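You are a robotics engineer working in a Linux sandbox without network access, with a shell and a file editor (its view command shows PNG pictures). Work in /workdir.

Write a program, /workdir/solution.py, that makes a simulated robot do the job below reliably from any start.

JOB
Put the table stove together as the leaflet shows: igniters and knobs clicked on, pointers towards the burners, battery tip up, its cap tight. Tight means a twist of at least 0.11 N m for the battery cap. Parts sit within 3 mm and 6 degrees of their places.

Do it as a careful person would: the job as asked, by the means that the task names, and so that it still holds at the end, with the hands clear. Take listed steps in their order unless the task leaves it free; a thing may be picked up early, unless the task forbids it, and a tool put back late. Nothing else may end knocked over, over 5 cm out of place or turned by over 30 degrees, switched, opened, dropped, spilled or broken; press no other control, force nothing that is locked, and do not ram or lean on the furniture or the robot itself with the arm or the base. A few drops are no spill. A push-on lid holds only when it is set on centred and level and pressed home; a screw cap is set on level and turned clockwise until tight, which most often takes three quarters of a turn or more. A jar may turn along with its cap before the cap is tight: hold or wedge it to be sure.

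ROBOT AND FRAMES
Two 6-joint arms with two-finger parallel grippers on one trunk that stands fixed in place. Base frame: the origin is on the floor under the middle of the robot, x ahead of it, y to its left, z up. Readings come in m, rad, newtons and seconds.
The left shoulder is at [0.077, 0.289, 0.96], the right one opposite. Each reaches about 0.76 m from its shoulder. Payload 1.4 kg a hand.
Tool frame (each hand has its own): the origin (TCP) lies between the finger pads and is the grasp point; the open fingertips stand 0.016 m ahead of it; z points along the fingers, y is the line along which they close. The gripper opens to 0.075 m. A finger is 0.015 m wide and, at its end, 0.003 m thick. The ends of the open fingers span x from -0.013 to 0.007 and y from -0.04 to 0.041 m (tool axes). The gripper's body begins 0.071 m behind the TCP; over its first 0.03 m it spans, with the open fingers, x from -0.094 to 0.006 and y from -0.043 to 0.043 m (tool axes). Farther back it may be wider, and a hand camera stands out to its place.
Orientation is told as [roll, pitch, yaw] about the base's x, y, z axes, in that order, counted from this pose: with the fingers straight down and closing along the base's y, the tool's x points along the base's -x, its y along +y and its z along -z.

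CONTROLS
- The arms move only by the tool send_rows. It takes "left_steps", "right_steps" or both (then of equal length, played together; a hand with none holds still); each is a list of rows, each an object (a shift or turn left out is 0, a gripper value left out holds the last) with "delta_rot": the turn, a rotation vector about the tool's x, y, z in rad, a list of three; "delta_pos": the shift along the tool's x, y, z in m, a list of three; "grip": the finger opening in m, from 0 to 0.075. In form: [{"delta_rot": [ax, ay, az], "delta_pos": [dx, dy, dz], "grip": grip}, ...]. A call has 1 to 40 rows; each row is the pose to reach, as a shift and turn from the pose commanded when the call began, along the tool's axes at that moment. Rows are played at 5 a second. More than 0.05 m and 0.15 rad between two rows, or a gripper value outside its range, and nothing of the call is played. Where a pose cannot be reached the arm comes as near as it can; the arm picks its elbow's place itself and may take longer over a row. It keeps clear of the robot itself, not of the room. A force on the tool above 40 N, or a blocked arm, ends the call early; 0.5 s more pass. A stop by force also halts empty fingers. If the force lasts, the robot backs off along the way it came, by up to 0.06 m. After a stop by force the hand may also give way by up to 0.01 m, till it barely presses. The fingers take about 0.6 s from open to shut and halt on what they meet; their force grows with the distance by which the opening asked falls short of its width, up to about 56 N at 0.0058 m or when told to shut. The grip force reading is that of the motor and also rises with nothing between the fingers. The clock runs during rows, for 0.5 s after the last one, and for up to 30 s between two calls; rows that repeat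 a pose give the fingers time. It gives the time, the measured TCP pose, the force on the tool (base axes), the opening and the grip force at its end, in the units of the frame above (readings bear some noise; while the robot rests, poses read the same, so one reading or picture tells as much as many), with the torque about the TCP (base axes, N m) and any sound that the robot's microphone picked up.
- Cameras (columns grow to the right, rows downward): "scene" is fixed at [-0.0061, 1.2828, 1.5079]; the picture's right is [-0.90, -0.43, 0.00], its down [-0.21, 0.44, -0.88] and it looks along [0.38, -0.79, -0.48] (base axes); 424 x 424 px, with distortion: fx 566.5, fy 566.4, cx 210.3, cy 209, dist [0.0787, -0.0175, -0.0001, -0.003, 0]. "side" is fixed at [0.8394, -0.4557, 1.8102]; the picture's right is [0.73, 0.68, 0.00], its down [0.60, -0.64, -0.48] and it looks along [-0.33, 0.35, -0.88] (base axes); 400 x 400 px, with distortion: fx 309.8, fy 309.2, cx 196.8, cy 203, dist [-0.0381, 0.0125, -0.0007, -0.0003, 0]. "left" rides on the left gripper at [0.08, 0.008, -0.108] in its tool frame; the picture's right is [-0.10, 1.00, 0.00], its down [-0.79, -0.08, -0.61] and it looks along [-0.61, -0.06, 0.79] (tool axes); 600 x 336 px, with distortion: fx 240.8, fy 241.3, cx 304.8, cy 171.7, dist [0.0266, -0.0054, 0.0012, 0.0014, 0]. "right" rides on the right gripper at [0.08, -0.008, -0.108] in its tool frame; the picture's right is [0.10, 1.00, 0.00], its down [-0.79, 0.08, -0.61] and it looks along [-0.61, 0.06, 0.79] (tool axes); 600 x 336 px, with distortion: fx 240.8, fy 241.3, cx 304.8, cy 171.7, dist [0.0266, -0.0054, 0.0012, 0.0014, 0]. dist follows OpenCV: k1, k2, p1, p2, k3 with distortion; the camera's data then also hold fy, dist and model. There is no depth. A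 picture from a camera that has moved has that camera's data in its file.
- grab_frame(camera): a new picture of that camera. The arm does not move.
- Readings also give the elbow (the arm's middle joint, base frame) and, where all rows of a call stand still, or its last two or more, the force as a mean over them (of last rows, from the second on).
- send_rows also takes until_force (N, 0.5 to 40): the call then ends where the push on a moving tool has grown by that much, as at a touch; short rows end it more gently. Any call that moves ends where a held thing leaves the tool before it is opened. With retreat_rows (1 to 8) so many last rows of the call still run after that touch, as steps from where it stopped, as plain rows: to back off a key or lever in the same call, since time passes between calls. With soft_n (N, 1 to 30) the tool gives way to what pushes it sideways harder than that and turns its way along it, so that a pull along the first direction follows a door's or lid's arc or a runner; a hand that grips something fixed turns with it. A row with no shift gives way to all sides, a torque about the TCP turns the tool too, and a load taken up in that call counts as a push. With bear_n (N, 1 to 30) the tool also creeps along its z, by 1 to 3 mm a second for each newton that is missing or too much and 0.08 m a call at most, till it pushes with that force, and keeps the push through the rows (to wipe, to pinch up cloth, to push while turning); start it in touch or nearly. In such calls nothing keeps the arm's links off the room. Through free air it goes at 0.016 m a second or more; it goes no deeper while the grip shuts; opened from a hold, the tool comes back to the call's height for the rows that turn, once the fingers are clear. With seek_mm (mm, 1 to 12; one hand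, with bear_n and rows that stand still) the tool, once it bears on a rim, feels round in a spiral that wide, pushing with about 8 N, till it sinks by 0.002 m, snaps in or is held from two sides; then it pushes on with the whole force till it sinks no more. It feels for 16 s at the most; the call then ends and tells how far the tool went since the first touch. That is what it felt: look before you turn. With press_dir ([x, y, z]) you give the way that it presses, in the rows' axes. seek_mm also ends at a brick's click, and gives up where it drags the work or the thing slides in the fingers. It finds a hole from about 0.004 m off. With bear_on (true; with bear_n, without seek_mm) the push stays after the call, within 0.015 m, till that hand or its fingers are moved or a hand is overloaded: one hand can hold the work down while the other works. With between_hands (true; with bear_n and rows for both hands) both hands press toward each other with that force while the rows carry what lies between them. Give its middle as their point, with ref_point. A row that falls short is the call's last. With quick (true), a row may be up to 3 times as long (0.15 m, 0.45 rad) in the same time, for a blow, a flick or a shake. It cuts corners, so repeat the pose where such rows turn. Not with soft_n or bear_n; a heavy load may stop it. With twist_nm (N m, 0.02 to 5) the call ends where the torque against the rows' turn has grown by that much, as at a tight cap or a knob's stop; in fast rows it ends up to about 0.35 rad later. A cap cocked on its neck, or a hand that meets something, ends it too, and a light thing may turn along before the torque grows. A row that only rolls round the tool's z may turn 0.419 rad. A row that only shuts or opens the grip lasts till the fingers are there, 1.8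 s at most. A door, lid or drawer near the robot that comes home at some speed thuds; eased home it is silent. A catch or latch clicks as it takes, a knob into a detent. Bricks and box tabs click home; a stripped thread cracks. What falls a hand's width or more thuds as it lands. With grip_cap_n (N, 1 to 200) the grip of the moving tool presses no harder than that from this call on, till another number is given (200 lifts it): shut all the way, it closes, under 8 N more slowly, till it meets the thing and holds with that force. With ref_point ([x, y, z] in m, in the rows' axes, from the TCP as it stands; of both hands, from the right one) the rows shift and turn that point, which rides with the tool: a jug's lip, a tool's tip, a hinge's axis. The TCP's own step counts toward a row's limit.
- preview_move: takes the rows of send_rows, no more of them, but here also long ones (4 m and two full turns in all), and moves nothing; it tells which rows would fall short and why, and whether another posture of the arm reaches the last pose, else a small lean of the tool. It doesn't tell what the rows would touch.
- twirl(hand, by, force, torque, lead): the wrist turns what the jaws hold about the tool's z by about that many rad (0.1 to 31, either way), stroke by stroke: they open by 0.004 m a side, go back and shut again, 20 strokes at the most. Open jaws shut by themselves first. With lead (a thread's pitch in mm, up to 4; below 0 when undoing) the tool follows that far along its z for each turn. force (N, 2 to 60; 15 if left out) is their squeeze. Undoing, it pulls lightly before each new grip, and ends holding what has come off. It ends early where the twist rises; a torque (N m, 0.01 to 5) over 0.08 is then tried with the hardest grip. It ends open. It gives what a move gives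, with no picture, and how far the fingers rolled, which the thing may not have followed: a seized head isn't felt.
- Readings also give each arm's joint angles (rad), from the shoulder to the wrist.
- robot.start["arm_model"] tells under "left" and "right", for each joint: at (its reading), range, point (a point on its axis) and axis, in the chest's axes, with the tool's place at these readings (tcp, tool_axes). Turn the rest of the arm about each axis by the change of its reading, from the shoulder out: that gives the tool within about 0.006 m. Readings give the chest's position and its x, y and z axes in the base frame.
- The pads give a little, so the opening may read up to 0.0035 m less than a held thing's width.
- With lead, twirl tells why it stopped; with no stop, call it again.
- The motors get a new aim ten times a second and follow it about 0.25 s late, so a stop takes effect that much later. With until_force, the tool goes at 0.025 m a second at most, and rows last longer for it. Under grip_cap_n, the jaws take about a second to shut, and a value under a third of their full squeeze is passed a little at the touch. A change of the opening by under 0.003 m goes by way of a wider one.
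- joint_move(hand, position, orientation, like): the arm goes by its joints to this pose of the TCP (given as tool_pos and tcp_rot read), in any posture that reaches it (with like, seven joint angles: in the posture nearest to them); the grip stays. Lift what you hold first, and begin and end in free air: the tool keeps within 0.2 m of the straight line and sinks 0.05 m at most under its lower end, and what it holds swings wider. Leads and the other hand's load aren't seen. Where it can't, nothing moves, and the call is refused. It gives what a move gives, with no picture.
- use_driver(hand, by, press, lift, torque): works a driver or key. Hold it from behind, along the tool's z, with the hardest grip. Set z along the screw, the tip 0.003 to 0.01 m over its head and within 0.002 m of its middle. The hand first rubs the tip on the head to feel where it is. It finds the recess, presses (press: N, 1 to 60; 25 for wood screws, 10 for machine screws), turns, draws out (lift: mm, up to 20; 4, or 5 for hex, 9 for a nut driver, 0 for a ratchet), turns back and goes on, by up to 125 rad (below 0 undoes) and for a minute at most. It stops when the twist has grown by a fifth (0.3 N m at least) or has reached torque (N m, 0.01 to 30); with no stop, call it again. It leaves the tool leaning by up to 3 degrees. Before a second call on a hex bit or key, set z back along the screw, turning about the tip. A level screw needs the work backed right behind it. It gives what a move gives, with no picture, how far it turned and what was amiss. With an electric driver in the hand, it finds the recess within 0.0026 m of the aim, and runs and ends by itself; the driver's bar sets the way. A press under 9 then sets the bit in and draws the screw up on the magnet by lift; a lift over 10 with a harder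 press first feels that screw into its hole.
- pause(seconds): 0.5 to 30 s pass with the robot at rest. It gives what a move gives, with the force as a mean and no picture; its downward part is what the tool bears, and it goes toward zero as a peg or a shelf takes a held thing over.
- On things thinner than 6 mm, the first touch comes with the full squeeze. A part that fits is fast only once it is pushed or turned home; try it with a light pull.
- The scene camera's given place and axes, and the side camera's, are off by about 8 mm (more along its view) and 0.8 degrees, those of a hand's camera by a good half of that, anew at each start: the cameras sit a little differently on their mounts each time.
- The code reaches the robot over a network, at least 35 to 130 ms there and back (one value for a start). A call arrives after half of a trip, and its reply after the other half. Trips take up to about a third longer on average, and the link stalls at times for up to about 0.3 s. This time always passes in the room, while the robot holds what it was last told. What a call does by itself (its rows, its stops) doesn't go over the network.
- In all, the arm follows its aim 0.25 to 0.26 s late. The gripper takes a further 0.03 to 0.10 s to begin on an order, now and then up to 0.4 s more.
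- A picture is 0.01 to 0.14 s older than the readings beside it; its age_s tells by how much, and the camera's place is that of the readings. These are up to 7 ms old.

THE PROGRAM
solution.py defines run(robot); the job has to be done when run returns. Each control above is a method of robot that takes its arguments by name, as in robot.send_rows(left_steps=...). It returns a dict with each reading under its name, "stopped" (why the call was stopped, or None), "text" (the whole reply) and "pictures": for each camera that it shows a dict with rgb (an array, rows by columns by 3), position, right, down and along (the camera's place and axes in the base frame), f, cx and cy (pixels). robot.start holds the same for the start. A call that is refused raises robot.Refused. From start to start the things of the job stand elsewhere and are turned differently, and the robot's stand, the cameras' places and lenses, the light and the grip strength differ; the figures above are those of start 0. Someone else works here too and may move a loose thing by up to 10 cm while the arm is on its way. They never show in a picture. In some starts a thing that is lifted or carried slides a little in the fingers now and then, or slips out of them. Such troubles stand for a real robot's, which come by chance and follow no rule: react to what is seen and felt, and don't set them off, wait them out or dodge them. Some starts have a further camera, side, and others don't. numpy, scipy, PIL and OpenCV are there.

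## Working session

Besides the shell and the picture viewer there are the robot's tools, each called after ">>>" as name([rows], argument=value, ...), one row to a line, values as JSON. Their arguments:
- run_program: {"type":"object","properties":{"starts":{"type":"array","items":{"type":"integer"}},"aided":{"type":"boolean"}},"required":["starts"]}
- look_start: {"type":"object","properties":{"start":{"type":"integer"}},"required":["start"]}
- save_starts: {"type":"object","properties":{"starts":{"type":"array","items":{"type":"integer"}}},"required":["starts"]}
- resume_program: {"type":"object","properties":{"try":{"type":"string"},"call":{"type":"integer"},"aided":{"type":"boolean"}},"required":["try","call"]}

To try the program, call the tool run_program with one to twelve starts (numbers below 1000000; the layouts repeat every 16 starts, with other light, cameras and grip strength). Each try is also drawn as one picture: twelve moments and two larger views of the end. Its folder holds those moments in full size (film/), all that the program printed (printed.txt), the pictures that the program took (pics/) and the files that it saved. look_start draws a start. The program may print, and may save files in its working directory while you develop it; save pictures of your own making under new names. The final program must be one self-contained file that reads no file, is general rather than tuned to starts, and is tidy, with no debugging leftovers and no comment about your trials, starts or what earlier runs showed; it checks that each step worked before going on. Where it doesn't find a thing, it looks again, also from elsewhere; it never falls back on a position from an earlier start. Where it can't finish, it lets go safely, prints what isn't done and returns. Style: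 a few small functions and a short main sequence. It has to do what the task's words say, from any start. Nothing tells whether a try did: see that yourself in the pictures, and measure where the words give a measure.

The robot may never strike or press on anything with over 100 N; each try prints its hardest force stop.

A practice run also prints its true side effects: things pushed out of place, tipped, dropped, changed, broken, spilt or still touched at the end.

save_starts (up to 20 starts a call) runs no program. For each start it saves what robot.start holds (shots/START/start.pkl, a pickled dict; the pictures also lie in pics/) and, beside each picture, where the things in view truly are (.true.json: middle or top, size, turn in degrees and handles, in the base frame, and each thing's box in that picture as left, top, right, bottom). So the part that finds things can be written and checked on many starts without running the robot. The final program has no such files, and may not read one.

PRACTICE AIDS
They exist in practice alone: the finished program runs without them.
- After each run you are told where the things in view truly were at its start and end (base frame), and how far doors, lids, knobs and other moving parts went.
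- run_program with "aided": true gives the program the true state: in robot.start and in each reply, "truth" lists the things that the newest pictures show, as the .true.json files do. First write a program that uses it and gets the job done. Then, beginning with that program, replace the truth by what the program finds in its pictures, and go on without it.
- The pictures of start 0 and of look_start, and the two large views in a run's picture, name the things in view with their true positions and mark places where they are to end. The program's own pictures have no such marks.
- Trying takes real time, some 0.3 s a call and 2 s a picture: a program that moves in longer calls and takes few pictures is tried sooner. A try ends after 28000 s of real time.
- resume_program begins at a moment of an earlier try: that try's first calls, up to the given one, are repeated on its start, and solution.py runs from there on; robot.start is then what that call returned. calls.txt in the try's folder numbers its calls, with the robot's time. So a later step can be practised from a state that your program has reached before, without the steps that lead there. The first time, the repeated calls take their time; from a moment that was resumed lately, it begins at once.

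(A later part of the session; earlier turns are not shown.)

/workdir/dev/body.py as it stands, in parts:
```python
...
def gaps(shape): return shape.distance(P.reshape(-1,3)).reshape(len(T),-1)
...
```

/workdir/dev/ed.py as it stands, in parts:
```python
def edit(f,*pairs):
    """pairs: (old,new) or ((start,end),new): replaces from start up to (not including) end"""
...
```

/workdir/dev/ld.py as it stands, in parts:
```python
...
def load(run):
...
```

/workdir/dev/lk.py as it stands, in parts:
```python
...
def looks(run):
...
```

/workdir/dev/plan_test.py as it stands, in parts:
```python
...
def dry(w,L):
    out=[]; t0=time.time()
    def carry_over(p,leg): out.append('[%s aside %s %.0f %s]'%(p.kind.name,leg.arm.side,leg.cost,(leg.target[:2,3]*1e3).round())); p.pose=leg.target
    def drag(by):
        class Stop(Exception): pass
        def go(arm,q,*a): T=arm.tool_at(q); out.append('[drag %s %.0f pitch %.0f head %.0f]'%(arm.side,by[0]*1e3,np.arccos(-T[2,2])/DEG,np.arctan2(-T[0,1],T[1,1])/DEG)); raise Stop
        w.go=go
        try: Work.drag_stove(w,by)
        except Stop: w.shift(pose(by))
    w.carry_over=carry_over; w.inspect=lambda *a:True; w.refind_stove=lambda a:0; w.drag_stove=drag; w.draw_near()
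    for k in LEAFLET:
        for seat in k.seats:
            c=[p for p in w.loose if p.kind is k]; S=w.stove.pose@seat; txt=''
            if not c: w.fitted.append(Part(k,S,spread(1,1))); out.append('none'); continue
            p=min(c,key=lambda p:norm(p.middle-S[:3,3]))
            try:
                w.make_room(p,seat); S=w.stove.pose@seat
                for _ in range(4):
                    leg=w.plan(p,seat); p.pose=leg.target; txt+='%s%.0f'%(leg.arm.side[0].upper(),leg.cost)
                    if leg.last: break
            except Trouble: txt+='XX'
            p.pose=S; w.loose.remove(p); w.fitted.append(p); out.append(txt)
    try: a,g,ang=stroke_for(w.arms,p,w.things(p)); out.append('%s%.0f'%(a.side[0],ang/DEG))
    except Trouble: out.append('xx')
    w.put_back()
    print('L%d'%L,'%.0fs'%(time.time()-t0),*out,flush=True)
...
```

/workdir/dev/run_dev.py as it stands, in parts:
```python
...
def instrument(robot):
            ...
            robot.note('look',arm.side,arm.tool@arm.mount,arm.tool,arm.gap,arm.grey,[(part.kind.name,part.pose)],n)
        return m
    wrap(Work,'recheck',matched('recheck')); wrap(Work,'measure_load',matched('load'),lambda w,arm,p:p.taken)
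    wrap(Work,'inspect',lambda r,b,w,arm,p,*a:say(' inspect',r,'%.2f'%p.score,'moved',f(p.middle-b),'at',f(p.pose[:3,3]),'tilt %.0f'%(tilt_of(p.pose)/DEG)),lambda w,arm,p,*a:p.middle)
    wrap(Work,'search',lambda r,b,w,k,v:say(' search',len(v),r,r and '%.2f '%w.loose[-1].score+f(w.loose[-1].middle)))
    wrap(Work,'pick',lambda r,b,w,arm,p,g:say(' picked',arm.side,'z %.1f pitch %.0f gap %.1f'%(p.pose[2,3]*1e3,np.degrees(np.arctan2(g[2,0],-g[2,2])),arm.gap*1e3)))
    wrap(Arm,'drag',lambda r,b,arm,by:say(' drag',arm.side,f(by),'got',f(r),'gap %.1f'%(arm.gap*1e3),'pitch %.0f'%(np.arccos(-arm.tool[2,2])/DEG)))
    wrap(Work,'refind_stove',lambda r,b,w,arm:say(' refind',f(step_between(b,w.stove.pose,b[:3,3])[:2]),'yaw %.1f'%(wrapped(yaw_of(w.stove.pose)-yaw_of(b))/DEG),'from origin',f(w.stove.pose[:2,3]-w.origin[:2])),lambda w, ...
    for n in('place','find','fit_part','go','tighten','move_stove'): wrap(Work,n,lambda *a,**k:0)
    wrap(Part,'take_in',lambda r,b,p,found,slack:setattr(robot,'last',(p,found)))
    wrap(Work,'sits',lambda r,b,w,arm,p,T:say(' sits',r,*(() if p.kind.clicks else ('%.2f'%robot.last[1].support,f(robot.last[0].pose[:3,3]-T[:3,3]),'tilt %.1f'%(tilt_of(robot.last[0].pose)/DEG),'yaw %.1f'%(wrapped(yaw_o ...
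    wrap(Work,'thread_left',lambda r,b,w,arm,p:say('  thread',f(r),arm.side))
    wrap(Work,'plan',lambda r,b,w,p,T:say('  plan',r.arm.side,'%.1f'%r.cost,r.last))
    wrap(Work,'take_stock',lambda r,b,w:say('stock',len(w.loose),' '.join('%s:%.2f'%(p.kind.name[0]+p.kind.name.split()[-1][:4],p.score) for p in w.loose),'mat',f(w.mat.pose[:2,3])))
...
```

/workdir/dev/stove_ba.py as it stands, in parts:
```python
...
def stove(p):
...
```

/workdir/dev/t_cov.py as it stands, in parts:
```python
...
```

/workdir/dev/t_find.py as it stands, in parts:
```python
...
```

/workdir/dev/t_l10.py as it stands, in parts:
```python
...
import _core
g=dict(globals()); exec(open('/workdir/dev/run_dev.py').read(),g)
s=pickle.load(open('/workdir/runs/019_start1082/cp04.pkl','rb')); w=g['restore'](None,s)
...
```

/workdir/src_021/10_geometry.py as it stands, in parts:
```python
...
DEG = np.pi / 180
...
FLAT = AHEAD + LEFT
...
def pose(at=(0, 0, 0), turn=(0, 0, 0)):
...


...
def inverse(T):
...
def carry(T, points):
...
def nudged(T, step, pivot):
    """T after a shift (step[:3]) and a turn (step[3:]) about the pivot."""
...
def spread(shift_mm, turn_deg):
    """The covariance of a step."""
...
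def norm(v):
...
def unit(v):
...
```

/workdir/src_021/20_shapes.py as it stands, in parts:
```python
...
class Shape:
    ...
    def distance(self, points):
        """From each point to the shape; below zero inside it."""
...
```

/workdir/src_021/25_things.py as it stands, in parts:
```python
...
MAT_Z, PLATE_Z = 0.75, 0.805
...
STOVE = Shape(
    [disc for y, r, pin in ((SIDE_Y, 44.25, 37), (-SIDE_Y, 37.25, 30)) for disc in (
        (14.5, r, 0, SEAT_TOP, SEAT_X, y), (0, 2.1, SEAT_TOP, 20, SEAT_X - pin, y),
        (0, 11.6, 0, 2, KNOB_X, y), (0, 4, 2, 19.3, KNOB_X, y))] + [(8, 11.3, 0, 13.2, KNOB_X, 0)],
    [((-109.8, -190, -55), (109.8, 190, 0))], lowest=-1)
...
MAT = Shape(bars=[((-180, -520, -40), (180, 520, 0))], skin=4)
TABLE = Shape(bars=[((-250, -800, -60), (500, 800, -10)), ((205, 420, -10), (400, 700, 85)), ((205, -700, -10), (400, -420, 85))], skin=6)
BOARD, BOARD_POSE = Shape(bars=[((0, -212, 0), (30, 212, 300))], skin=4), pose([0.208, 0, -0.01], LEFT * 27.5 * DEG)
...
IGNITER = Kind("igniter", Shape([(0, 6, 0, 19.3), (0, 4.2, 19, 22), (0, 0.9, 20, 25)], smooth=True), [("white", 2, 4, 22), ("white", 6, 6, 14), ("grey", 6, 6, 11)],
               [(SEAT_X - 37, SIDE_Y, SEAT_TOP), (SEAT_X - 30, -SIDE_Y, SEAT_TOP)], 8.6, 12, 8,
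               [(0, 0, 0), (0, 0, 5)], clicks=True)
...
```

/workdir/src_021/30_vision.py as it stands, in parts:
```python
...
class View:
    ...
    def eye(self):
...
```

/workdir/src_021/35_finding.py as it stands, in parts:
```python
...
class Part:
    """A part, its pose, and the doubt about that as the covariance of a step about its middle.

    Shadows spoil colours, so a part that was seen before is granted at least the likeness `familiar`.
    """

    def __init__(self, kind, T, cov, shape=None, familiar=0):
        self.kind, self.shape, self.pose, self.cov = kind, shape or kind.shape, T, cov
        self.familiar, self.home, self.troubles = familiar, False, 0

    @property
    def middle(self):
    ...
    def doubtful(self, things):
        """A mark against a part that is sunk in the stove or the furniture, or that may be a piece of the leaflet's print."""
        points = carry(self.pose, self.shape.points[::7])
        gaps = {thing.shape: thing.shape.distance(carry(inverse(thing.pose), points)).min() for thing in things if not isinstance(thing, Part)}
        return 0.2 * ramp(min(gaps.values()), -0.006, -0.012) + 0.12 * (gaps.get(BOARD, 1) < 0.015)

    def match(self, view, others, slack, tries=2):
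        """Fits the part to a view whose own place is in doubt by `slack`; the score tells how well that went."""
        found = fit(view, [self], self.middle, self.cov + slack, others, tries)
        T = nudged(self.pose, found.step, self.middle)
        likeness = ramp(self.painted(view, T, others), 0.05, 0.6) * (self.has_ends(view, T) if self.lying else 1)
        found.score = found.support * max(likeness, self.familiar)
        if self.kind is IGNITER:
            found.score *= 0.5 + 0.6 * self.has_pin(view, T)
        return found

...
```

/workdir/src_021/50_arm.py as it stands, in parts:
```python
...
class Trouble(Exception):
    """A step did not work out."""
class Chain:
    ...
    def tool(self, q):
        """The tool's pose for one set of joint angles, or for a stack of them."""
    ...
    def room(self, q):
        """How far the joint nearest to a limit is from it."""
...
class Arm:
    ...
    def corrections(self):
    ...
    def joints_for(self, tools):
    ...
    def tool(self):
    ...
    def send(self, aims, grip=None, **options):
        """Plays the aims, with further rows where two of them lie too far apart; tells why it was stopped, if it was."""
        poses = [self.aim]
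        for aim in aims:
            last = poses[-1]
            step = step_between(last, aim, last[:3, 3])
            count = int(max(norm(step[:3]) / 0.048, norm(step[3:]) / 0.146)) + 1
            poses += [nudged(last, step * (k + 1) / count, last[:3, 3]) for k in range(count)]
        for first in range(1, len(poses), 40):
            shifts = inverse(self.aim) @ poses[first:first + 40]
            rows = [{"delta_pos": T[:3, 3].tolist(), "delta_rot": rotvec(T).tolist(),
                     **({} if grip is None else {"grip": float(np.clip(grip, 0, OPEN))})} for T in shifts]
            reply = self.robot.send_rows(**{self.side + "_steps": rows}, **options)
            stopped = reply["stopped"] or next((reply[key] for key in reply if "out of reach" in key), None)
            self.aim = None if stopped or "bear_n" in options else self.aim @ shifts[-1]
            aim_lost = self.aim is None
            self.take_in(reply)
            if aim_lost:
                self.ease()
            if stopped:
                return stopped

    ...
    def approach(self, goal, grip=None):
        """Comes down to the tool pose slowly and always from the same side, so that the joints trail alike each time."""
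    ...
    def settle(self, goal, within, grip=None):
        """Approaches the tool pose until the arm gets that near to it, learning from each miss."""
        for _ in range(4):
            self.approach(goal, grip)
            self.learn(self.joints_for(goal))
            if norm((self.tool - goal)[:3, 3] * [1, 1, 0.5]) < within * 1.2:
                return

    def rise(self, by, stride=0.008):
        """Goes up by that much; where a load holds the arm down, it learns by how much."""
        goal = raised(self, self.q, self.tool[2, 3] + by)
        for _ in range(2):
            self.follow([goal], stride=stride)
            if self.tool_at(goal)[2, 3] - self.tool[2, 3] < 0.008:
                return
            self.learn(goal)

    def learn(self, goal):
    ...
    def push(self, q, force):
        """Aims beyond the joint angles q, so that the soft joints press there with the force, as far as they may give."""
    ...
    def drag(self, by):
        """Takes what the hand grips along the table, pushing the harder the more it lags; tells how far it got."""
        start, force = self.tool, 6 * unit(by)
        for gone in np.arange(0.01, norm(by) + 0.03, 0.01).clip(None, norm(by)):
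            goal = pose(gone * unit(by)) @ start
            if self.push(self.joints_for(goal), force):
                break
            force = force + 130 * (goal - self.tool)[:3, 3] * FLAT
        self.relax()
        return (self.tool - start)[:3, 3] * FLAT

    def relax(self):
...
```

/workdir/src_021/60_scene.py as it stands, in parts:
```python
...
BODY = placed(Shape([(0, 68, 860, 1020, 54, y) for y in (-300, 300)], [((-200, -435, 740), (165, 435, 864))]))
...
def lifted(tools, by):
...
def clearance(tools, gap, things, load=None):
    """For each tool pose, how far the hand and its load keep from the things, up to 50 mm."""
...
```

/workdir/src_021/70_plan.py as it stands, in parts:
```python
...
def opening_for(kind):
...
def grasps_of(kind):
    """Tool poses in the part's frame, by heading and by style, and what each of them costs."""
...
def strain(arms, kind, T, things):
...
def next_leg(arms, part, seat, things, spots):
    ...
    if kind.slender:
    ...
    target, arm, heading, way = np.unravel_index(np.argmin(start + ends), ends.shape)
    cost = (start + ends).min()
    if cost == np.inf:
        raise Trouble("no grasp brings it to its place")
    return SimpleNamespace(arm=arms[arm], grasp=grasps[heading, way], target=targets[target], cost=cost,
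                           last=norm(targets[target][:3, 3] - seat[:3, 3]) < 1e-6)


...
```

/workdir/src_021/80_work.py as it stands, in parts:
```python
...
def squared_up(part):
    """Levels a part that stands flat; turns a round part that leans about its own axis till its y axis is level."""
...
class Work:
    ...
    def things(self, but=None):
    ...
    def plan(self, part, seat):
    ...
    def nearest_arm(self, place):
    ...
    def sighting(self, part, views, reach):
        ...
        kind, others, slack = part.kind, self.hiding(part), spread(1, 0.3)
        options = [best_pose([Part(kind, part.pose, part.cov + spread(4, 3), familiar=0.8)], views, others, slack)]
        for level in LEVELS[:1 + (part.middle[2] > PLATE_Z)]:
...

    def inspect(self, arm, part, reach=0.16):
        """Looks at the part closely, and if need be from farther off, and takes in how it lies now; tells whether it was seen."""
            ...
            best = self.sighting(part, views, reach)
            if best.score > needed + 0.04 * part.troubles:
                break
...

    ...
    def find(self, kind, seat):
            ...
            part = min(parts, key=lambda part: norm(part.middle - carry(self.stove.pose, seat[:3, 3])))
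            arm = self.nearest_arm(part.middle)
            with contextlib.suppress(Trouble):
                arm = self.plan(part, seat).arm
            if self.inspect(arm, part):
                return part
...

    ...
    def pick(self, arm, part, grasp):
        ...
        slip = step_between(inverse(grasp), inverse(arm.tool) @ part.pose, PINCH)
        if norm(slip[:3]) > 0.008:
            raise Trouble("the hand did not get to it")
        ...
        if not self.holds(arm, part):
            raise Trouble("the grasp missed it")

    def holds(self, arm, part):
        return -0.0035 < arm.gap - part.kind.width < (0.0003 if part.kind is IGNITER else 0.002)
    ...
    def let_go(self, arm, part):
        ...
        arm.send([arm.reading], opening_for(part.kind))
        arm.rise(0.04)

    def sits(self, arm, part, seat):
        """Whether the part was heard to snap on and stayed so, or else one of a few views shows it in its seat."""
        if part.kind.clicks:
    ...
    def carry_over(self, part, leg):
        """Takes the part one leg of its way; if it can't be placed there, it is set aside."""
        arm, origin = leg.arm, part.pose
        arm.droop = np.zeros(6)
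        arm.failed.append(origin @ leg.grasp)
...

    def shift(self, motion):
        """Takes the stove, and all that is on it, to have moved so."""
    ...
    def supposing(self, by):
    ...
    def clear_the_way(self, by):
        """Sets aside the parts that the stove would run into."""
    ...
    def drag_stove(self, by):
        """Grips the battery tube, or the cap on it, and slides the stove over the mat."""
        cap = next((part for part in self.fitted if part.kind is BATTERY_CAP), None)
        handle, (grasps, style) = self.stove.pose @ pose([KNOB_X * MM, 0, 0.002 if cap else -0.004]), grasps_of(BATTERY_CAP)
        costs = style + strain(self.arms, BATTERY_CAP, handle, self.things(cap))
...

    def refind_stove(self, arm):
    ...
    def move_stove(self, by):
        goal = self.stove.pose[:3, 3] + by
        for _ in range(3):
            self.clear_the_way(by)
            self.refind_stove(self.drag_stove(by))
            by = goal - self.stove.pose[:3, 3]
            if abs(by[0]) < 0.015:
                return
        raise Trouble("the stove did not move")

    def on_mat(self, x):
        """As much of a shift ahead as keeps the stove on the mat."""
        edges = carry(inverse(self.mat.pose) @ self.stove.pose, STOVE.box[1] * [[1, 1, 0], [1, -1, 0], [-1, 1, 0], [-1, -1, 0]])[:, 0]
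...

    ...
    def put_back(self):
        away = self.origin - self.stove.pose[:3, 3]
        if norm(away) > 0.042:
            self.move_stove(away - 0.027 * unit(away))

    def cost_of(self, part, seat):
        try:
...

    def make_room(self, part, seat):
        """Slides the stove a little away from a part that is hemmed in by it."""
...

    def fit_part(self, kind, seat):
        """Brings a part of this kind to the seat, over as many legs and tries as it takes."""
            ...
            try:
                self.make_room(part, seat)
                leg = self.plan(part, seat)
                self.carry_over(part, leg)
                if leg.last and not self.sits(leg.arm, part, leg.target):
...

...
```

```bash
cd /workdir; grep -v "  stove\|  appr" runs/022_start1099/trace.txt | cut -c1-170 | tail -30; echo ------; grep -v "  stove\|  appr" runs/022_start1098/trace.txt | sed -n '/== 3/,$p' | cut -c1-150 | head -110
```

```text
70 stock 18 lsupp:0.83 kknob:0.81 ssupp:0.80 kknob:0.72 sring:0.71 bcap:0.70 lring:0.69 kcoll:0.66 kcoll:0.66 lring:0.66 lbase:0.65 lcap:0.61 iigni:0.60 sbase:0.56 iigni:
70 == 0 large spill ring cpu 41
74  inspect True 0.65 moved -0.9 5.2 1.6 at 448.1 -237.2 747.4 tilt 0
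78   recheck 0.54 sur 4.6 step -4.3 -3.0 3.2 
80   recheck 0.54 sur 1.3 step -0.5 -0.3 0.4 
83   recheck 0.57 sur 1.1 step -0.3 -0.2 0.3 
86  picked left z 750.9 pitch -42 gap 31.9
88   load 0.63 sur 0.6 step 0.1 -0.2 0.3 at -222.8 336.4 -30.0 tilt 1.5 gap 31.9
90   load 0.63 sur 0.5 step 0.0 -0.2 0.3 at -222.7 335.5 -37.9 tilt 1.0 gap 31.9
92   load 0.61 sur 0.6 step -0.0 -0.1 0.5 at -225.2 335.3 -55.0 tilt 0.9 gap 31.9 UNSURE
98 TROUBLE approach it is out of reach
98 TROUBLE move_stove it is out of reach
98 FAILED 0 it is out of reach
99 END cpu 43
------
101 == 3 igniter cpu 51
101 TROUBLE plan no grasp brings it to its place
112  inspect True 0.62 moved -0.5 2.5 -2.6 at 213.9 54.9 746.6 tilt 88
112 TROUBLE plan no grasp brings it to its place
112   plan left 31.8 False
123   push 6.0 0.0 0.0 F -10.5 -2.4 -4.6 moved -8.6 -1.6 -0.0 snap
124   push 7.1 0.2 0.0 F -13.9 -1.5 -4.0 moved -17.4 -2.3 -0.3 snap
125   push 9.4 0.5 0.0 F -18.0 -2.7 -4.7 moved -25.9 -2.8 -0.2 snap
126   push 12.8 0.9 0.0 F -16.7 -4.3 -6.1 moved -20.2 -6.0 0.3 snap
127   push 15.4 1.7 0.0 F -17.7 -3.1 -6.0 moved -19.4 -6.1 0.4 snap
128   push 17.9 2.5 0.0 F -17.1 -2.5 -8.7 moved -9.7 -4.8 1.0 snap
129  drag right 35.0 0.0 0.0 got 21.6 -2.3 0.0 gap 21.9 pitch 7
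133  refind -1.9 1.7 yaw 1.4 from origin 19.7 -0.6
142   push 6.0 0.2 0.0 F -11.4 -2.7 -4.1 moved -8.3 -1.8 0.2 snap
143   push 7.1 0.5 0.0 F -12.4 -2.5 -3.6 moved -13.1 -2.2 0.5 snap
144   push 8.8 0.8 0.0 F -14.1 -4.1 -4.7 moved -12.7 -2.3 0.5 snap
145   push 10.4 1.1 0.0 F -15.1 -2.4 -3.2 moved -12.4 -2.6 0.2 snap
146  drag right 15.3 0.6 0.0 got 0.3 -0.0 0.0 gap 22.0 pitch 8
150  refind -0.8 -1.2 yaw -0.2 from origin 19.3 -1.8
159   push 6.0 0.7 0.0 F -11.7 -3.0 -3.3 moved -8.2 -2.6 0.4 snap
160   push 7.0 1.0 0.0 F -14.4 -3.5 -2.9 moved -13.5 -3.4 0.4 snap
161   push 8.8 1.5 0.0 F -14.6 -4.5 -3.7 moved -13.1 -3.6 0.3 snap
162   push 10.5 1.9 0.0 F -15.5 -2.9 -4.8 moved -12.6 -3.7 0.8 snap
163  drag right 15.7 1.8 0.0 got 0.7 -0.2 0.0 gap 22.0 pitch 8
167  refind -1.9 -0.3 yaw 0.0 from origin 18.0 -2.3
167 TROUBLE move_stove the stove did not move
167 TROUBLE plan no grasp brings it to its place
178  inspect True 0.50 moved -2.2 1.1 -1.6 at 211.7 56.0 745.0 tilt 88
178 TROUBLE plan no grasp brings it to its place
178   plan left 35.0 False
188   push 6.0 0.0 0.0 F -10.1 -1.8 -4.0 moved -8.6 -1.3 0.2 snap
189   push 7.1 0.2 0.0 F -14.3 -3.9 -3.5 moved -17.4 -1.8 0.1 snap
190   push 9.4 0.4 0.0 F -16.3 -2.1 -3.7 moved -26.0 -2.6 -0.1 snap
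191   push 12.8 0.8 0.0 F -17.0 -2.8 -5.1 moved -22.3 -5.2 0.3 snap
192   push 15.6 1.4 0.0 F -18.8 -4.0 -5.7 moved -21.3 -5.5 0.4 snap
193   push 18.4 2.2 0.0 F -15.9 -2.7 -8.4 moved -4.7 -5.2 1.3 snap
194  drag right 35.0 0.0 0.0 got 26.8 -2.9 0.0 gap 22.2 pitch 8
198  refind -2.6 2.7 yaw 2.5 from origin 42.3 -2.6
198   plan left 33.0 False
202   recheck 0.62 sur 1.7 step 0.6 -1.8 -0.1 
204   recheck 0.61 sur 1.1 step 0.4 -0.6 -1.4 
209   recheck 0.64 sur 1.2 step 0.4 -0.6 -0.9 
211   ease -0.2 0.4 2.1
211   send  t610 F 2.4 0.6 19.8 Mz -0.02 row 5 (row 5: the arm would meet the robot's body; short by 0.004 m and 0.017 rad)  []
211 TROUBLE approach the arm was stopped: row 5 (row 5: the arm would meet the robot's body; short by 0.004 m and 0.017 rad)
211 TROUBLE pick the arm was stopped: row 5 (row 5: the arm would meet the robot's body; short by 0.004 m and 0.017 rad)
211   plan left 53.2 False
221  inspect True 0.50 moved -0.0 0.3 1.8 at 212.8 54.1 744.7 tilt 90
221   plan left 37.8 False
221   plan left 39.6 False
221   plan left 37.8 False
224   recheck 0.54 sur 2.2 step -1.8 -1.9 -0.7 
226   recheck 0.66 sur 1.3 step -0.1 -0.7 -1.6 
231   send  t711 F 5.8 0.4 19.5 Mz 0.03 row 6 (row 6: the arm would meet the robot's body; short by 0.005 m and 0.017 rad)  []
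231 TROUBLE approach the arm was stopped: row 6 (row 6: the arm would meet the robot's body; short by 0.005 m and 0.017 rad)
231 TROUBLE pick the arm was stopped: row 6 (row 6: the arm would meet the robot's body; short by 0.005 m and 0.017 rad)
231   plan left 54.1 False
241  inspect True 0.49 moved -0.3 -0.5 1.6 at 210.9 51.6 744.0 tilt 90
241   plan left 45.9 False
241   plan left 47.7 False
241   plan left 45.9 False
244   recheck 0.73 sur 0.9 step 0.3 0.5 -0.9 
246   recheck 0.71 sur 0.7 step 0.3 -0.0 -0.8 
251   ease -0.6 0.1 2.1
251   send  t814 F 5.9 0.0 18.4 Mz 0.04 row 5 (row 5: the arm would meet the robot's body; short by 0.004 m and 0.017 rad)  []
251 TROUBLE approach the arm was stopped: row 5 (row 5: the arm would meet the robot's body; short by 0.004 m and 0.017 rad)
251 TROUBLE pick the arm was stopped: row 5 (row 5: the arm would meet the robot's body; short by 0.004 m and 0.017 rad)
251   plan left 60.3 False
261  inspect True 0.57 moved -0.4 0.3 7.8 at 211.1 52.0 750.6 tilt 92
261   plan right 27.8 False
261   plan right 27.8 False
265   recheck 0.53 sur 1.6 step 0.0 -1.1 -2.6 
267   recheck 0.82 sur 0.7 step -0.1 -0.2 -1.1 
272   recheck 0.42 sur 0.7 step 0.3 0.2 0.2 
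275   ease -0.7 -0.1 1.9
275   send  t931 F 2.5 2.7 10.2 Mz -0.09 row 7 (row 7: the arm would meet the robot's body; short by 0.003 m and 0.0 rad)  []
275 TROUBLE approach the arm was stopped: row 7 (row 7: the arm would meet the robot's body; short by 0.003 m and 0.0 rad)
275 TROUBLE pick the arm was stopped: row 7 (row 7: the arm would meet the robot's body; short by 0.003 m and 0.0 rad)
275   plan right 37.3 False
285  inspect True 0.56 moved -1.1 0.5 -0.6 at 210.2 51.6 746.9 tilt 94
285   plan right 40.4 False
285   plan right 40.3 False
285   plan right 40.4 False
288   recheck 0.54 sur 1.0 step -0.6 -0.2 -1.0 
290   recheck 0.48 sur 0.7 step -0.2 0.2 -0.6 
295   recheck 0.39 sur 0.3 step 0.1 -0.1 -0.3 
300   recheck 0.43 sur 0.9 step 0.2 0.3 -0.7 
303  picked right z 744.2 pitch 120 gap 10.9
305   load 0.65 sur 0.9 step -0.7 0.7 -0.1 at -41.6 48.6 18.0 tilt 89.4 gap 10.9
308   load 0.65 sur 0.8 step -0.7 0.7 -0.1 at -48.7 53.6 8.9 tilt 89.1 gap 10.9
313   load 0.58 sur 0.7 step -0.6 0.6 -0.0 at -49.5 53.3 -1.9 tilt 90.0 gap 10.9
316   plan right 13.2 False
326  inspect False 0.56 moved 0.0 0.0 0.0 at 392.5 24.6 810.6 tilt 90
363 FAILED 3 cap
366 END cpu 675
```

```bash
cd /workdir; tail -12 runs/022_start1099/trace.txt | cut -c1-150; sed -n '/^198 /,/^211 TROUBLE pick/p' runs/022_start1098/trace.txt | cut -c1-120; H=60 S=400 python dev/lk.py 022_start1098:204,209,295,300,318,320,322,324 2>&1 | tail -3; cat dev/lk.py | head -40
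```

```text
88   load 0.63 sur 0.6 step 0.1 -0.2 0.3 at -222.8 336.4 -30.0 tilt 1.5 gap 31.9
89   appr 2.8 -0.2 5.8 | 0.3 -1.0 0.1
90   stove 0.59 len 357 sur 1.3 step 0.1 -0.2 -0.5
90   load 0.63 sur 0.5 step 0.0 -0.2 0.3 at -222.7 335.5 -37.9 tilt 1.0 gap 31.9
91   appr 0.4 -0.1 1.0 | -0.0 -0.2 0.0
92   load 0.61 sur 0.6 step -0.0 -0.1 0.5 at -225.2 335.3 -55.0 tilt 0.9 gap 31.9 UNSURE
93   appr 2.0 0.8 2.8 | -0.0 -0.3 -0.0
98   stove 0.54 len 1571 sur 5.0 step 8.2 4.1 -7.6
98 TROUBLE approach it is out of reach
98 TROUBLE move_stove it is out of reach
98 FAILED 0 it is out of reach
99 END cpu 43
198  refind -2.6 2.7 yaw 2.5 from origin 42.3 -2.6
198   plan left 33.0 False
201   appr -1.7 1.0 -1.7 | 0.5 -0.0 -0.3
202   recheck 0.62 sur 1.7 step 0.6 -1.8 -0.1 
203   appr 0.1 -0.5 4.7 | -0.4 0.5 0.1
204   recheck 0.61 sur 1.1 step 0.4 -0.6 -1.4 
205   appr -0.1 -0.9 8.3 | -0.4 0.5 0.6
206   appr -0.5 -2.0 8.2 | -0.5 0.6 0.4
207   appr 0.8 -1.2 7.9 | -0.6 0.9 0.9
208   appr 0.6 -1.2 7.7 | -0.3 0.8 0.6
209   recheck 0.64 sur 1.2 step 0.4 -0.6 -0.9 
211   ease -0.2 0.4 2.1
211   send  t610 F 2.4 0.6 19.8 Mz -0.02 row 5 (row 5: the arm would meet the robot's body; short by 0.004 m and 0.017 r
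211 TROUBLE approach the arm was stopped: row 5 (row 5: the arm would meet the robot's body; short by 0.004 m and 0.017 
211 TROUBLE pick the arm was stopped: row 5 (row 5: the arm would meet the robot's body; short by 0.004 m and 0.017 rad)
from dv import *
K={k.name:k.shape for k in LEAFLET}; K['stove']=STOVE
class Look:
    def __init__(s,pic): s.pic=pic; s.things=[]; s.tag=None; s.meta=None
    @property
    def view(s):
        pic={**s.pic,'rgb':cv2.imdecode(s.pic['rgb'],1)}
        if s.meta is None: return View(pic,camera_pose(pic))
        side,cam,tool,gap,grey=s.meta; v=View(pic,cam,grey); mask_hand(v,tool,gap); v.side,v.tool,v.gap=side,tool,gap; return v
def rawlog(run): return pickle.load(open(glob.glob(f'/workdir/runs/{run}*')[0]+'/log.pkl','rb'))
def looks(run):
    out={}; k=0
    for n,kw,r,t in rawlog(run)[1:]:
        if n=='base': k=kw
        elif n!='note':
            k+=1
            if n=='grab_frame': kp=k; out[k]=Look(list(r['pictures'].values())[0])
        elif kw[0]=='look':
            L=out[kp]; L.meta=kw[1:6]; things,L.tag=kw[6:8]
            L.things=[(a,T) for a,T in L.things if not(len(things)==1 and a==things[0][0] and norm(T[:3,3]-things[0][1][:3,3])<0.02)]+things
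    return out
def crop(L,size=300,half=75,dots=True,at=(0,0,0.012)):
    v=L.view; k=size/2/half; c=v.pixel(carry(v.tool,at)) if hasattr(v,'tool') else np.array([305,205.])
    im=cv2.warpAffine(v.rgb,np.array([[-k,0,size/2+k*c[0]],[0,-k,size/2+k*c[1]]]),(size,size),flags=cv2.INTER_CUBIC)
    if dots and L.things:
        for u in size/2-k*(v.pixel(edges_in(v,[Th(K[a],T) for a,T in L.things]).points)-c): cv2.circle(im,tuple(np.round(u*16).astype(int)),13,(255,0,255),-1,cv2.LINE_AA,4)
    return im
if __name__=='__main__':
    ims=[];lab=[]; half=int(os.environ.get('H',100)); size=int(os.environ.get('S',400))
    for spec in sys.argv[1:]:
        run,ks=spec.split(':'); A=looks(run)
        for r in ks.split(','):
            lo,hi=(r.split('-')*2)[:2]
            for k in A:
                if int(lo)<=k<=int(hi):
                    ims.append(crop(A[k],size,half,not os.environ.get('RAW')) if half else overlay(A[k].view,[Th(K[a],T) for a,T in A[k].things if not os.environ.get('RAW')],1)[::-1,::-1]); lab.append(k)
    sheet(ims,min(len(ims),1600//size if half else 3),'v/a.png',1,lab)
```

```bash
cd /workdir; H=0 python dev/lk.py 022_start1098:204,209,295,318,320,322,324,326 022_start1099:98 2>&1 | tail -3
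```

```text
(no output)
```

View /workdir/v/a.png

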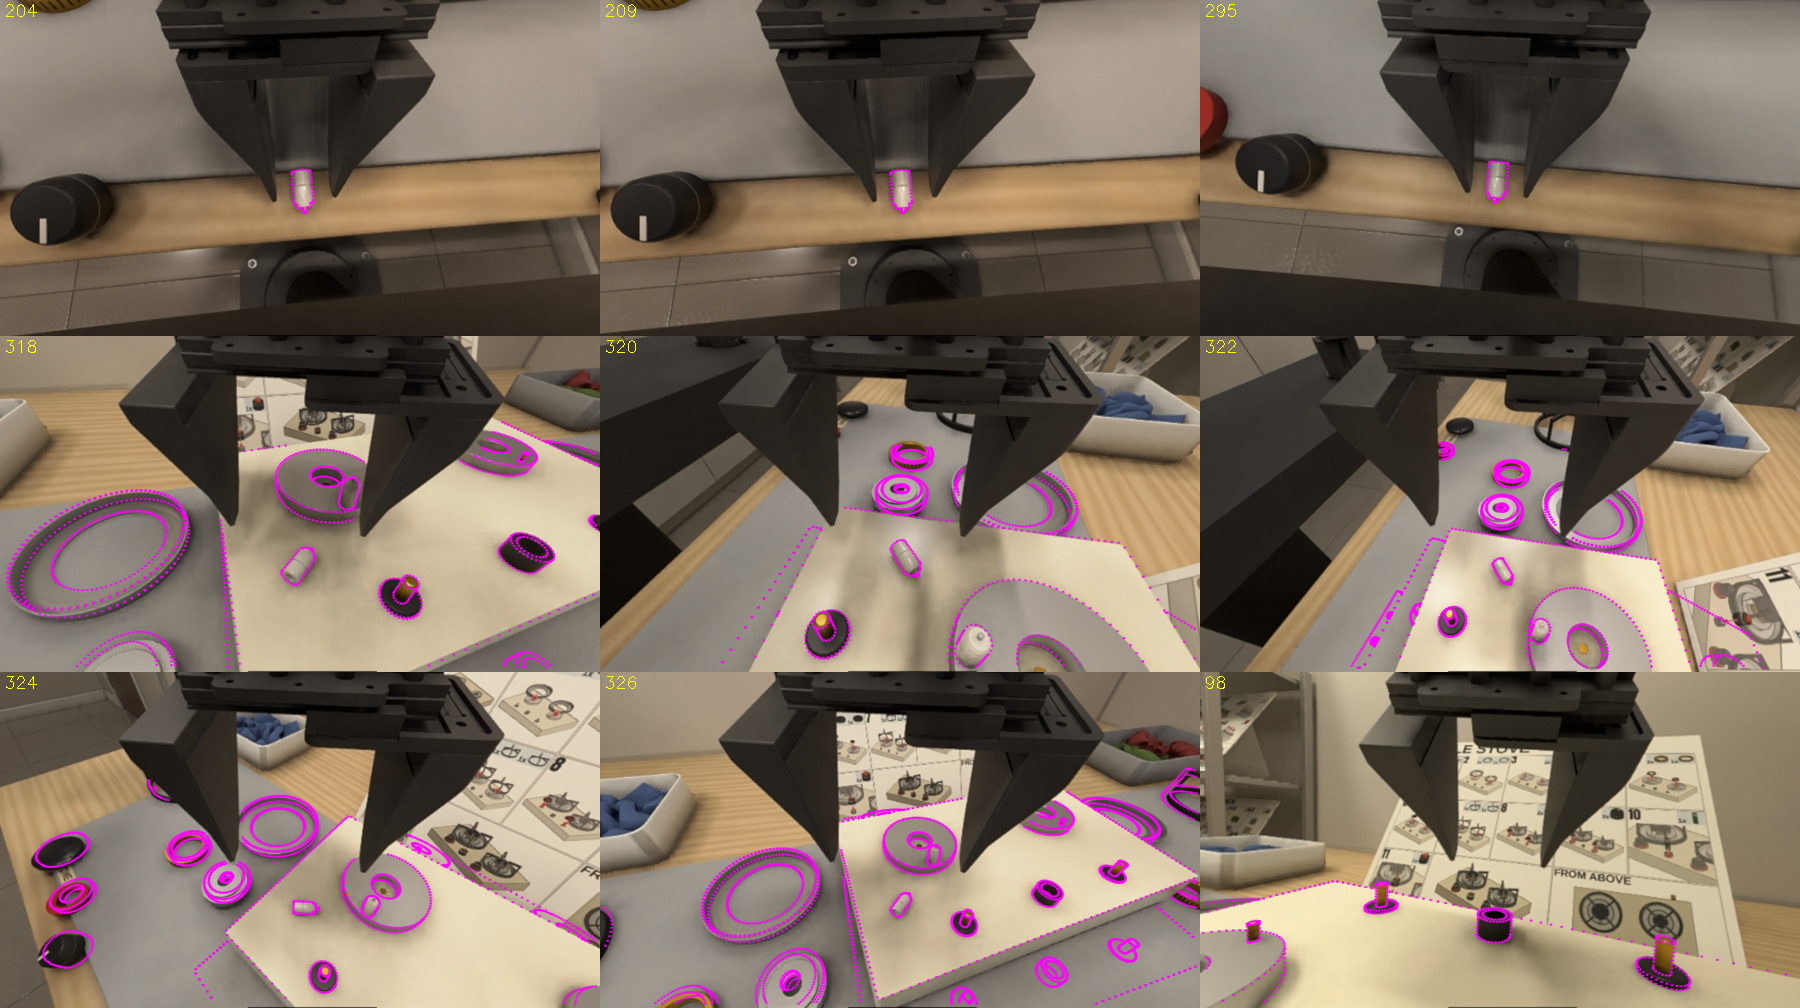

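```bash
cd /workdir/dev; cat > t_body.py <<'EOF'
from plan_test import *
def cp(r,k):
    g=dict(globals()); exec(open('/workdir/dev/run_dev.py').read(),g)
    s=pickle.load(open(f'/workdir/runs/{r}/cp{k:02d}.pkl','rb')); w=g['restore'](None,s)
    for a in w.arms: a.picture=s['start']['pictures'][a.side]; a.failed=[]
    return w
def names(th): return [t.kind.name if hasattr(t,'kind') else ['stove','table','board','mat'][[STOVE,TABLE,BOARD,MAT].index(t.shape)] for t in th]
def why(w,p,n=6):
    k=p.kind; g,style=grasps_of(k); th=w.things(p); C=strain(w.arms,k,p.pose,th)+style; N=names(th)+['body']
    for j in np.argsort(C.ravel())[:n]:
        s,h,y=np.unravel_index(j,C.shape); a=w.arms[s]; T=p.pose@g[h,y]; q=a.joints_for(lifted(T,.002))
        G=np.array([clearance(lifted(T,.002)[None],(opening_for(k),k.width),[t])[0] for t in th]+[clearance(a.chain.tool(q)[None],k.width,[BODY])[0]])
        je,_,wr=a.corrections(); tb=clearance((a.chain.tool(q+je)@wr)[None],k.width,[BODY])[0]
        print(' ',a.side,'cost %.0f'%C.ravel()[j],'pitch %.0f head %.0f room %.2f'%(np.arcsin(T[2,0])/DEG*-1,np.arctan2(-T[0,1],T[1,1])/DEG,a.chain.room(q)),*['%s %.1f'%(N[m],G[m]*1e3) for m in np.argsort(G)[:3]],'truebody %.1f'%(tb*1e3))
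if __name__=='__main__':
    w=cp('022_start1098',3); A=looks('022_start1098')
    for k in (204,209,226,246,272,290,295,300):
        L=A[k]; side,cam,tool,gap,grey=L.meta; a=w.arms[side=='right']; q=a.joints_for(tool); je,ft,wr=a.corrections()
        print(k,side,'read %.1f true %.1f world %.1f'%tuple(1e3*clearance(T[None],gap,[BODY])[0] for T in (a.chain.tool(q),a.chain.tool(q+je)@wr,tool)),'pitch %.0f head %.0f'%(-np.arcsin(tool[2,0])/DEG,np.arctan2(-tool[0,1],tool[1,1])/DEG),(tool[:3,3]*1e3).round(),(a.chain.tool(q)[:3,3]*1e3).round())
    D=dict(A[197 if 197 in A else 198].things) if 0 else None
    w.shift(nudged(np.eye(4),np.r_[.042,-.003,0,0,0,3.7*DEG],w.stove.pose[:3,3]))
    p=[p for p in w.loose if p.kind is IGNITER][0]; p.pose=[T for n,T in A[209].things if n=='igniter' and T[0,3]<.25][0]; squared_up(p); why(w,p,14)
EOF
python t_body.py
```

```text
204 left read 11.8 true 14.8 world 15.1 pitch -21 head 3 [205.  54. 765.] [211.  66. 761.]
209 left read 10.9 true 13.7 world 14.0 pitch -21 head 4 [206.  52. 764.] [212.  65. 760.]
226 left read 11.2 true 14.6 world 14.9 pitch -21 head 4 [204.  52. 765.] [210.  65. 761.]
246 left read 9.9 true 13.5 world 13.8 pitch -20 head 4 [204.  51. 765.] [210.  64. 761.]
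272 right read 2.9 true 8.6 world 10.0 pitch -17 head 3 [202.  53. 763.] [202.  78. 759.]
290 right read 10.7 true 16.4 world 18.2 pitch -26 head 3 [203.  50. 765.] [202.  74. 758.]
295 right read 9.5 true 14.7 world 16.5 pitch -27 head 4 [201.  51. 763.] [201.  76. 756.]
300 right read 8.8 true 13.7 world 15.4 pitch -27 head 4 [201.  51. 762.] [201.  75. 755.]
  left cost 34 pitch -20 head 4 room 0.77 mat -2.8 table 0.8 body 3.1 truebody 6.4
  right cost inf pitch 59 head 4 room -1.64 body -66.0 table -21.5 mat 15.1 truebody -66.4
  right cost inf pitch 57 head 4 room -1.49 body -64.4 table -22.3 mat 15.1 truebody -65.6
  right cost inf pitch 55 head 4 room -1.47 body -63.8 table -23.1 mat 15.1 truebody -65.3
  right cost inf pitch 53 head 4 room -1.46 body -63.2 table -23.9 mat 15.1 truebody -64.6
  right cost inf pitch 50 head 4 room -1.45 body -62.5 table -24.9 mat 15.1 truebody -63.8
  right cost inf pitch 48 head 4 room -1.44 body -61.9 table -25.8 mat 15.1 truebody -63.1
  right cost inf pitch 46 head 4 room -1.43 body -61.3 table -26.8 mat 15.1 truebody -62.3
  right cost inf pitch 43 head 4 room -1.42 body -60.6 table -26.5 mat 15.1 truebody -61.4
  right cost inf pitch 10 head 4 room -1.38 body -47.8 table -27.2 mat 10.1 truebody -47.3
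  right cost inf pitch 0 head 4 room -1.39 body -47.9 table -27.4 mat 10.0 truebody -45.9
  right cost inf pitch -9 head 4 room -1.42 body -47.3 table -27.5 mat 1.4 truebody -43.0
  right cost inf pitch -19 head 4 room -1.47 body -44.5 table -27.4 mat -5.7 truebody -40.6
  right cost inf pitch -29 head 4 room -1.53 body -40.2 table -27.9 mat -11.2 truebody -37.5
```

```bash
cd /workdir; cat > /tmp/e3.py <<'EOF'
import sys; sys.path.insert(0,'dev')
from ed import edit
edit('src/50_arm.py',
 (("        start, force = self.tool, 6 * unit(by)","        self.relax()\n        return (self.tool - start)"),
  """        start, way = self.tool, unit(by)
        force = 13 * way
        for gone in np.arange(0.01, norm(by) + 0.08, 0.01).clip(None, norm(by)):
            goal = pose(gone * way) @ start
            if self.push(self.joints_for(goal), force) or (self.tool - start)[:3, 3] @ way > norm(by):
                break
            force = force + way + 130 * (goal - self.tool)[:3, 3] * FLAT
"""),
 ("""        if stopped:
            raise Trouble("the arm was stopped: " + stopped)""","""        if stopped and "robot's body" not in stopped:
            raise Trouble("the arm was stopped: " + stopped)"""),
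 (("""        \"\"\"Approaches the tool pose until""","    def rise("),
  '''        """Approaches the tool pose until the arm gets that near to it, learning from each miss, or rests on something."""
        droop, height = self.droop, np.inf
        for _ in range(4):
            self.approach(goal, grip)
            self.learn(self.joints_for(goal))
            miss = (self.tool - goal)[:3, 3]
            if norm(miss * [1, 1, 0.5]) < within * 1.2:
                return
            if miss[2] > 0.004 and abs(height - miss[2]) < 0.0005:
                self.droop = droop
                return self.approach(goal, grip)
            height = miss[2]

'''))
edit('src/35_finding.py',
 ("    Shadows spoil colours, so a part that was seen before is granted at least the likeness `familiar`.","    Shadows spoil colours, so a part that was seen or held before is granted at least the likeness `familiar`."),
 ("        if self.kind is IGNITER:\n            found.score *=","        if self.kind is IGNITER and self.familiar < 1:\n            found.score *="),
 ("+ 0.12 * (gaps.get(BOARD, 1) < 0.015)","+ 0.12 * (gaps.get(BOARD, 1) < 0.015) * (1 - self.familiar)"))
edit('src/70_plan.py',
 ("""    cost = (start + ends).min()
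    if cost == np.inf:
        raise Trouble("no grasp brings it to its place")
""",""),
 ("target=targets[target], cost=cost,","target=targets[target], cost=(start + ends).min(),"))
edit('src/80_work.py',
 ("part.cov + spread(4, 3), familiar=0.8)]","part.cov + spread(4, 3), familiar=max(part.familiar, 0.8))]"),
 ("""            arm = self.nearest_arm(part.middle)
            with contextlib.suppress(Trouble):
                arm = self.plan(part, seat).arm
            if self.inspect(arm, part):""","""            leg = self.plan(part, seat)
            if self.inspect(leg.arm if leg.cost < np.inf else self.nearest_arm(part.middle), part):"""),
 ("if norm(slip[:3]) > 0.008:","if norm(slip[:3]) > 0.01:"),
 ("""            raise Trouble("the grasp missed it")
""","""            raise Trouble("the grasp missed it")
        part.familiar = 1
"""),
 ("if best.score > needed + 0.04 * part.troubles:","if best.score > (needed + 0.04 * part.troubles if part.familiar < 1 else 0.22):"),
 ("""        arm, origin = leg.arm, part.pose
""","""        if leg.cost == np.inf:
            raise Trouble("no grasp brings it to its place")
        arm, origin = leg.arm, part.pose
"""),
 ("0.002 if cap else -0.004]","0.002 if cap else -0.002]"),
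 ("""        arm.rise(0.04)
        return arm

""","""        arm.rise(0.04)
        self.refind_stove(arm)

"""),
 (("        goal = self.stove.pose[:3, 3] + by\n","    def on_mat("),"""        goal = self.stove.pose[:3, 3] + by
        for _ in range(4):
            self.clear_the_way(by)
            with contextlib.suppress(Trouble):
                self.drag_stove(by)
            by = goal - self.stove.pose[:3, 3]
            if abs(by[0]) < 0.011:
                return
        raise Trouble("the stove did not move")

"""),
 ("""        if norm(away) > 0.042:
            self.move_stove(away - 0.027 * unit(away))""","""        if norm(away) > 0.035:
            self.move_stove(away - 0.024 * unit(away))"""),
 (("    def cost_of(","    def fit_part("),'''    def plan_with_room(self, part, seat):
        """The part's next leg; first the stove is slid a little away from the part, if that makes it much easier."""
        leg, beside = self.plan(part, seat), carry(inverse(self.stove.pose), [part.middle])
        if leg.cost > 30 and part.middle[2] < PLATE_Z and STOVE.distance(beside)[0] < 0.13:
            by = self.on_mat(0.03 * np.sign(self.stove.pose[0, 3] - part.middle[0]))
            with self.supposing(by):
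                easier = self.plan(part, seat).cost < leg.cost - 10
            if easier:
                self.move_stove(by)
                return self.plan(part, seat)
        return leg

'''),
 ("""                self.make_room(part, seat)
                leg = self.plan(part, seat)
""","""                leg = self.plan_with_room(part, seat)
"""))
edit('dev/plan_test.py',("""                w.make_room(p,seat); S=w.stove.pose@seat
""",""),("leg=w.plan(p,seat); p.pose","leg=w.plan_with_room(p,seat); S=w.stove.pose@seat; p.pose"),("if leg.last: break","if leg.last or leg.cost==np.inf: break"),
 ("def drag(by):","def drag(by):\n        w.carry=0"))
edit('dev/run_dev.py',("'tighten','move_stove')","'tighten','move_stove','drag_stove')"))
EOF
python /tmp/e3.py; sed -n '/def drag(/,/def relax/p' src/50_arm.py; cat dev/ed.py; for r in runs/018* runs/019*; do echo -n "$(basename $r | cut -c10-) L$(( $(basename $r | cut -c10-) % 16 )): "; awk '/== /{k=$3} /inspect True/{if($NF>8) printf "%s:%s ",k,$NF}' $r/trace.txt; echo; done
```

```text
    def drag(self, by):
        """Takes what the hand grips along the table, pushing the harder the more it lags; tells how far it got."""
        start, way = self.tool, unit(by)
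        force = 13 * way
        for gone in np.arange(0.01, norm(by) + 0.08, 0.01).clip(None, norm(by)):
            goal = pose(gone * way) @ start
            if self.push(self.joints_for(goal), force) or (self.tool - start)[:3, 3] @ way > norm(by):
                break
            force = force + way + 130 * (goal - self.tool)[:3, 3] * FLAT
        self.relax()
        return (self.tool - start)[:3, 3] * FLAT

    def relax(self):
def edit(f,*pairs):
    """pairs: (old,new) or ((start,end),new): replaces from start up to (not including) end"""
    f='/workdir/'+f; s=open(f).read()
    for a,b in pairs:
        if isinstance(a,tuple):
            assert s.count(a[0])==1,(f,a,s.count(a[0])); i=s.index(a[0]); j=s.index(a[1],i+1) if a[1] else len(s); s=s[:i]+b+s[j:]
        else:
            assert s.count(a)==1,(f,a,s.count(a)); s=s.replace(a,b)
    open(f,'w').write(s)
1056 L0: 
1057 L1: 
1058 L2: 3:89 3:90 16:90 16:90 
1059 L3: 4:29 17:25 
1060 L4: 12:20 16:44 
1062 L6: 12:18 13:24 15:31 
1063 L7: 9:24 
1064 L8: 7:18 12:15 
1066 L10: 
1068 L12: 7:26 13:22 
1069 L13: 
1070 L14: 
1072 L0: 7:14 8:18 14:22 16:90 
1073 L1: 4:28 7:19 
1076 L4: 12:20 16:48 16:48 16:47 16:46 16:45 16:88 16:89 
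1082 L10: 3:90 3:90 3:90 3:89 3:89 3:88 3:88 9:23 15:21 17:25 17:25 17:25 17:25 17:25 17:25 17:25 
1085 L13: 14:22 
1086 L14: 2:89 
1087 L15: 14:10 
```

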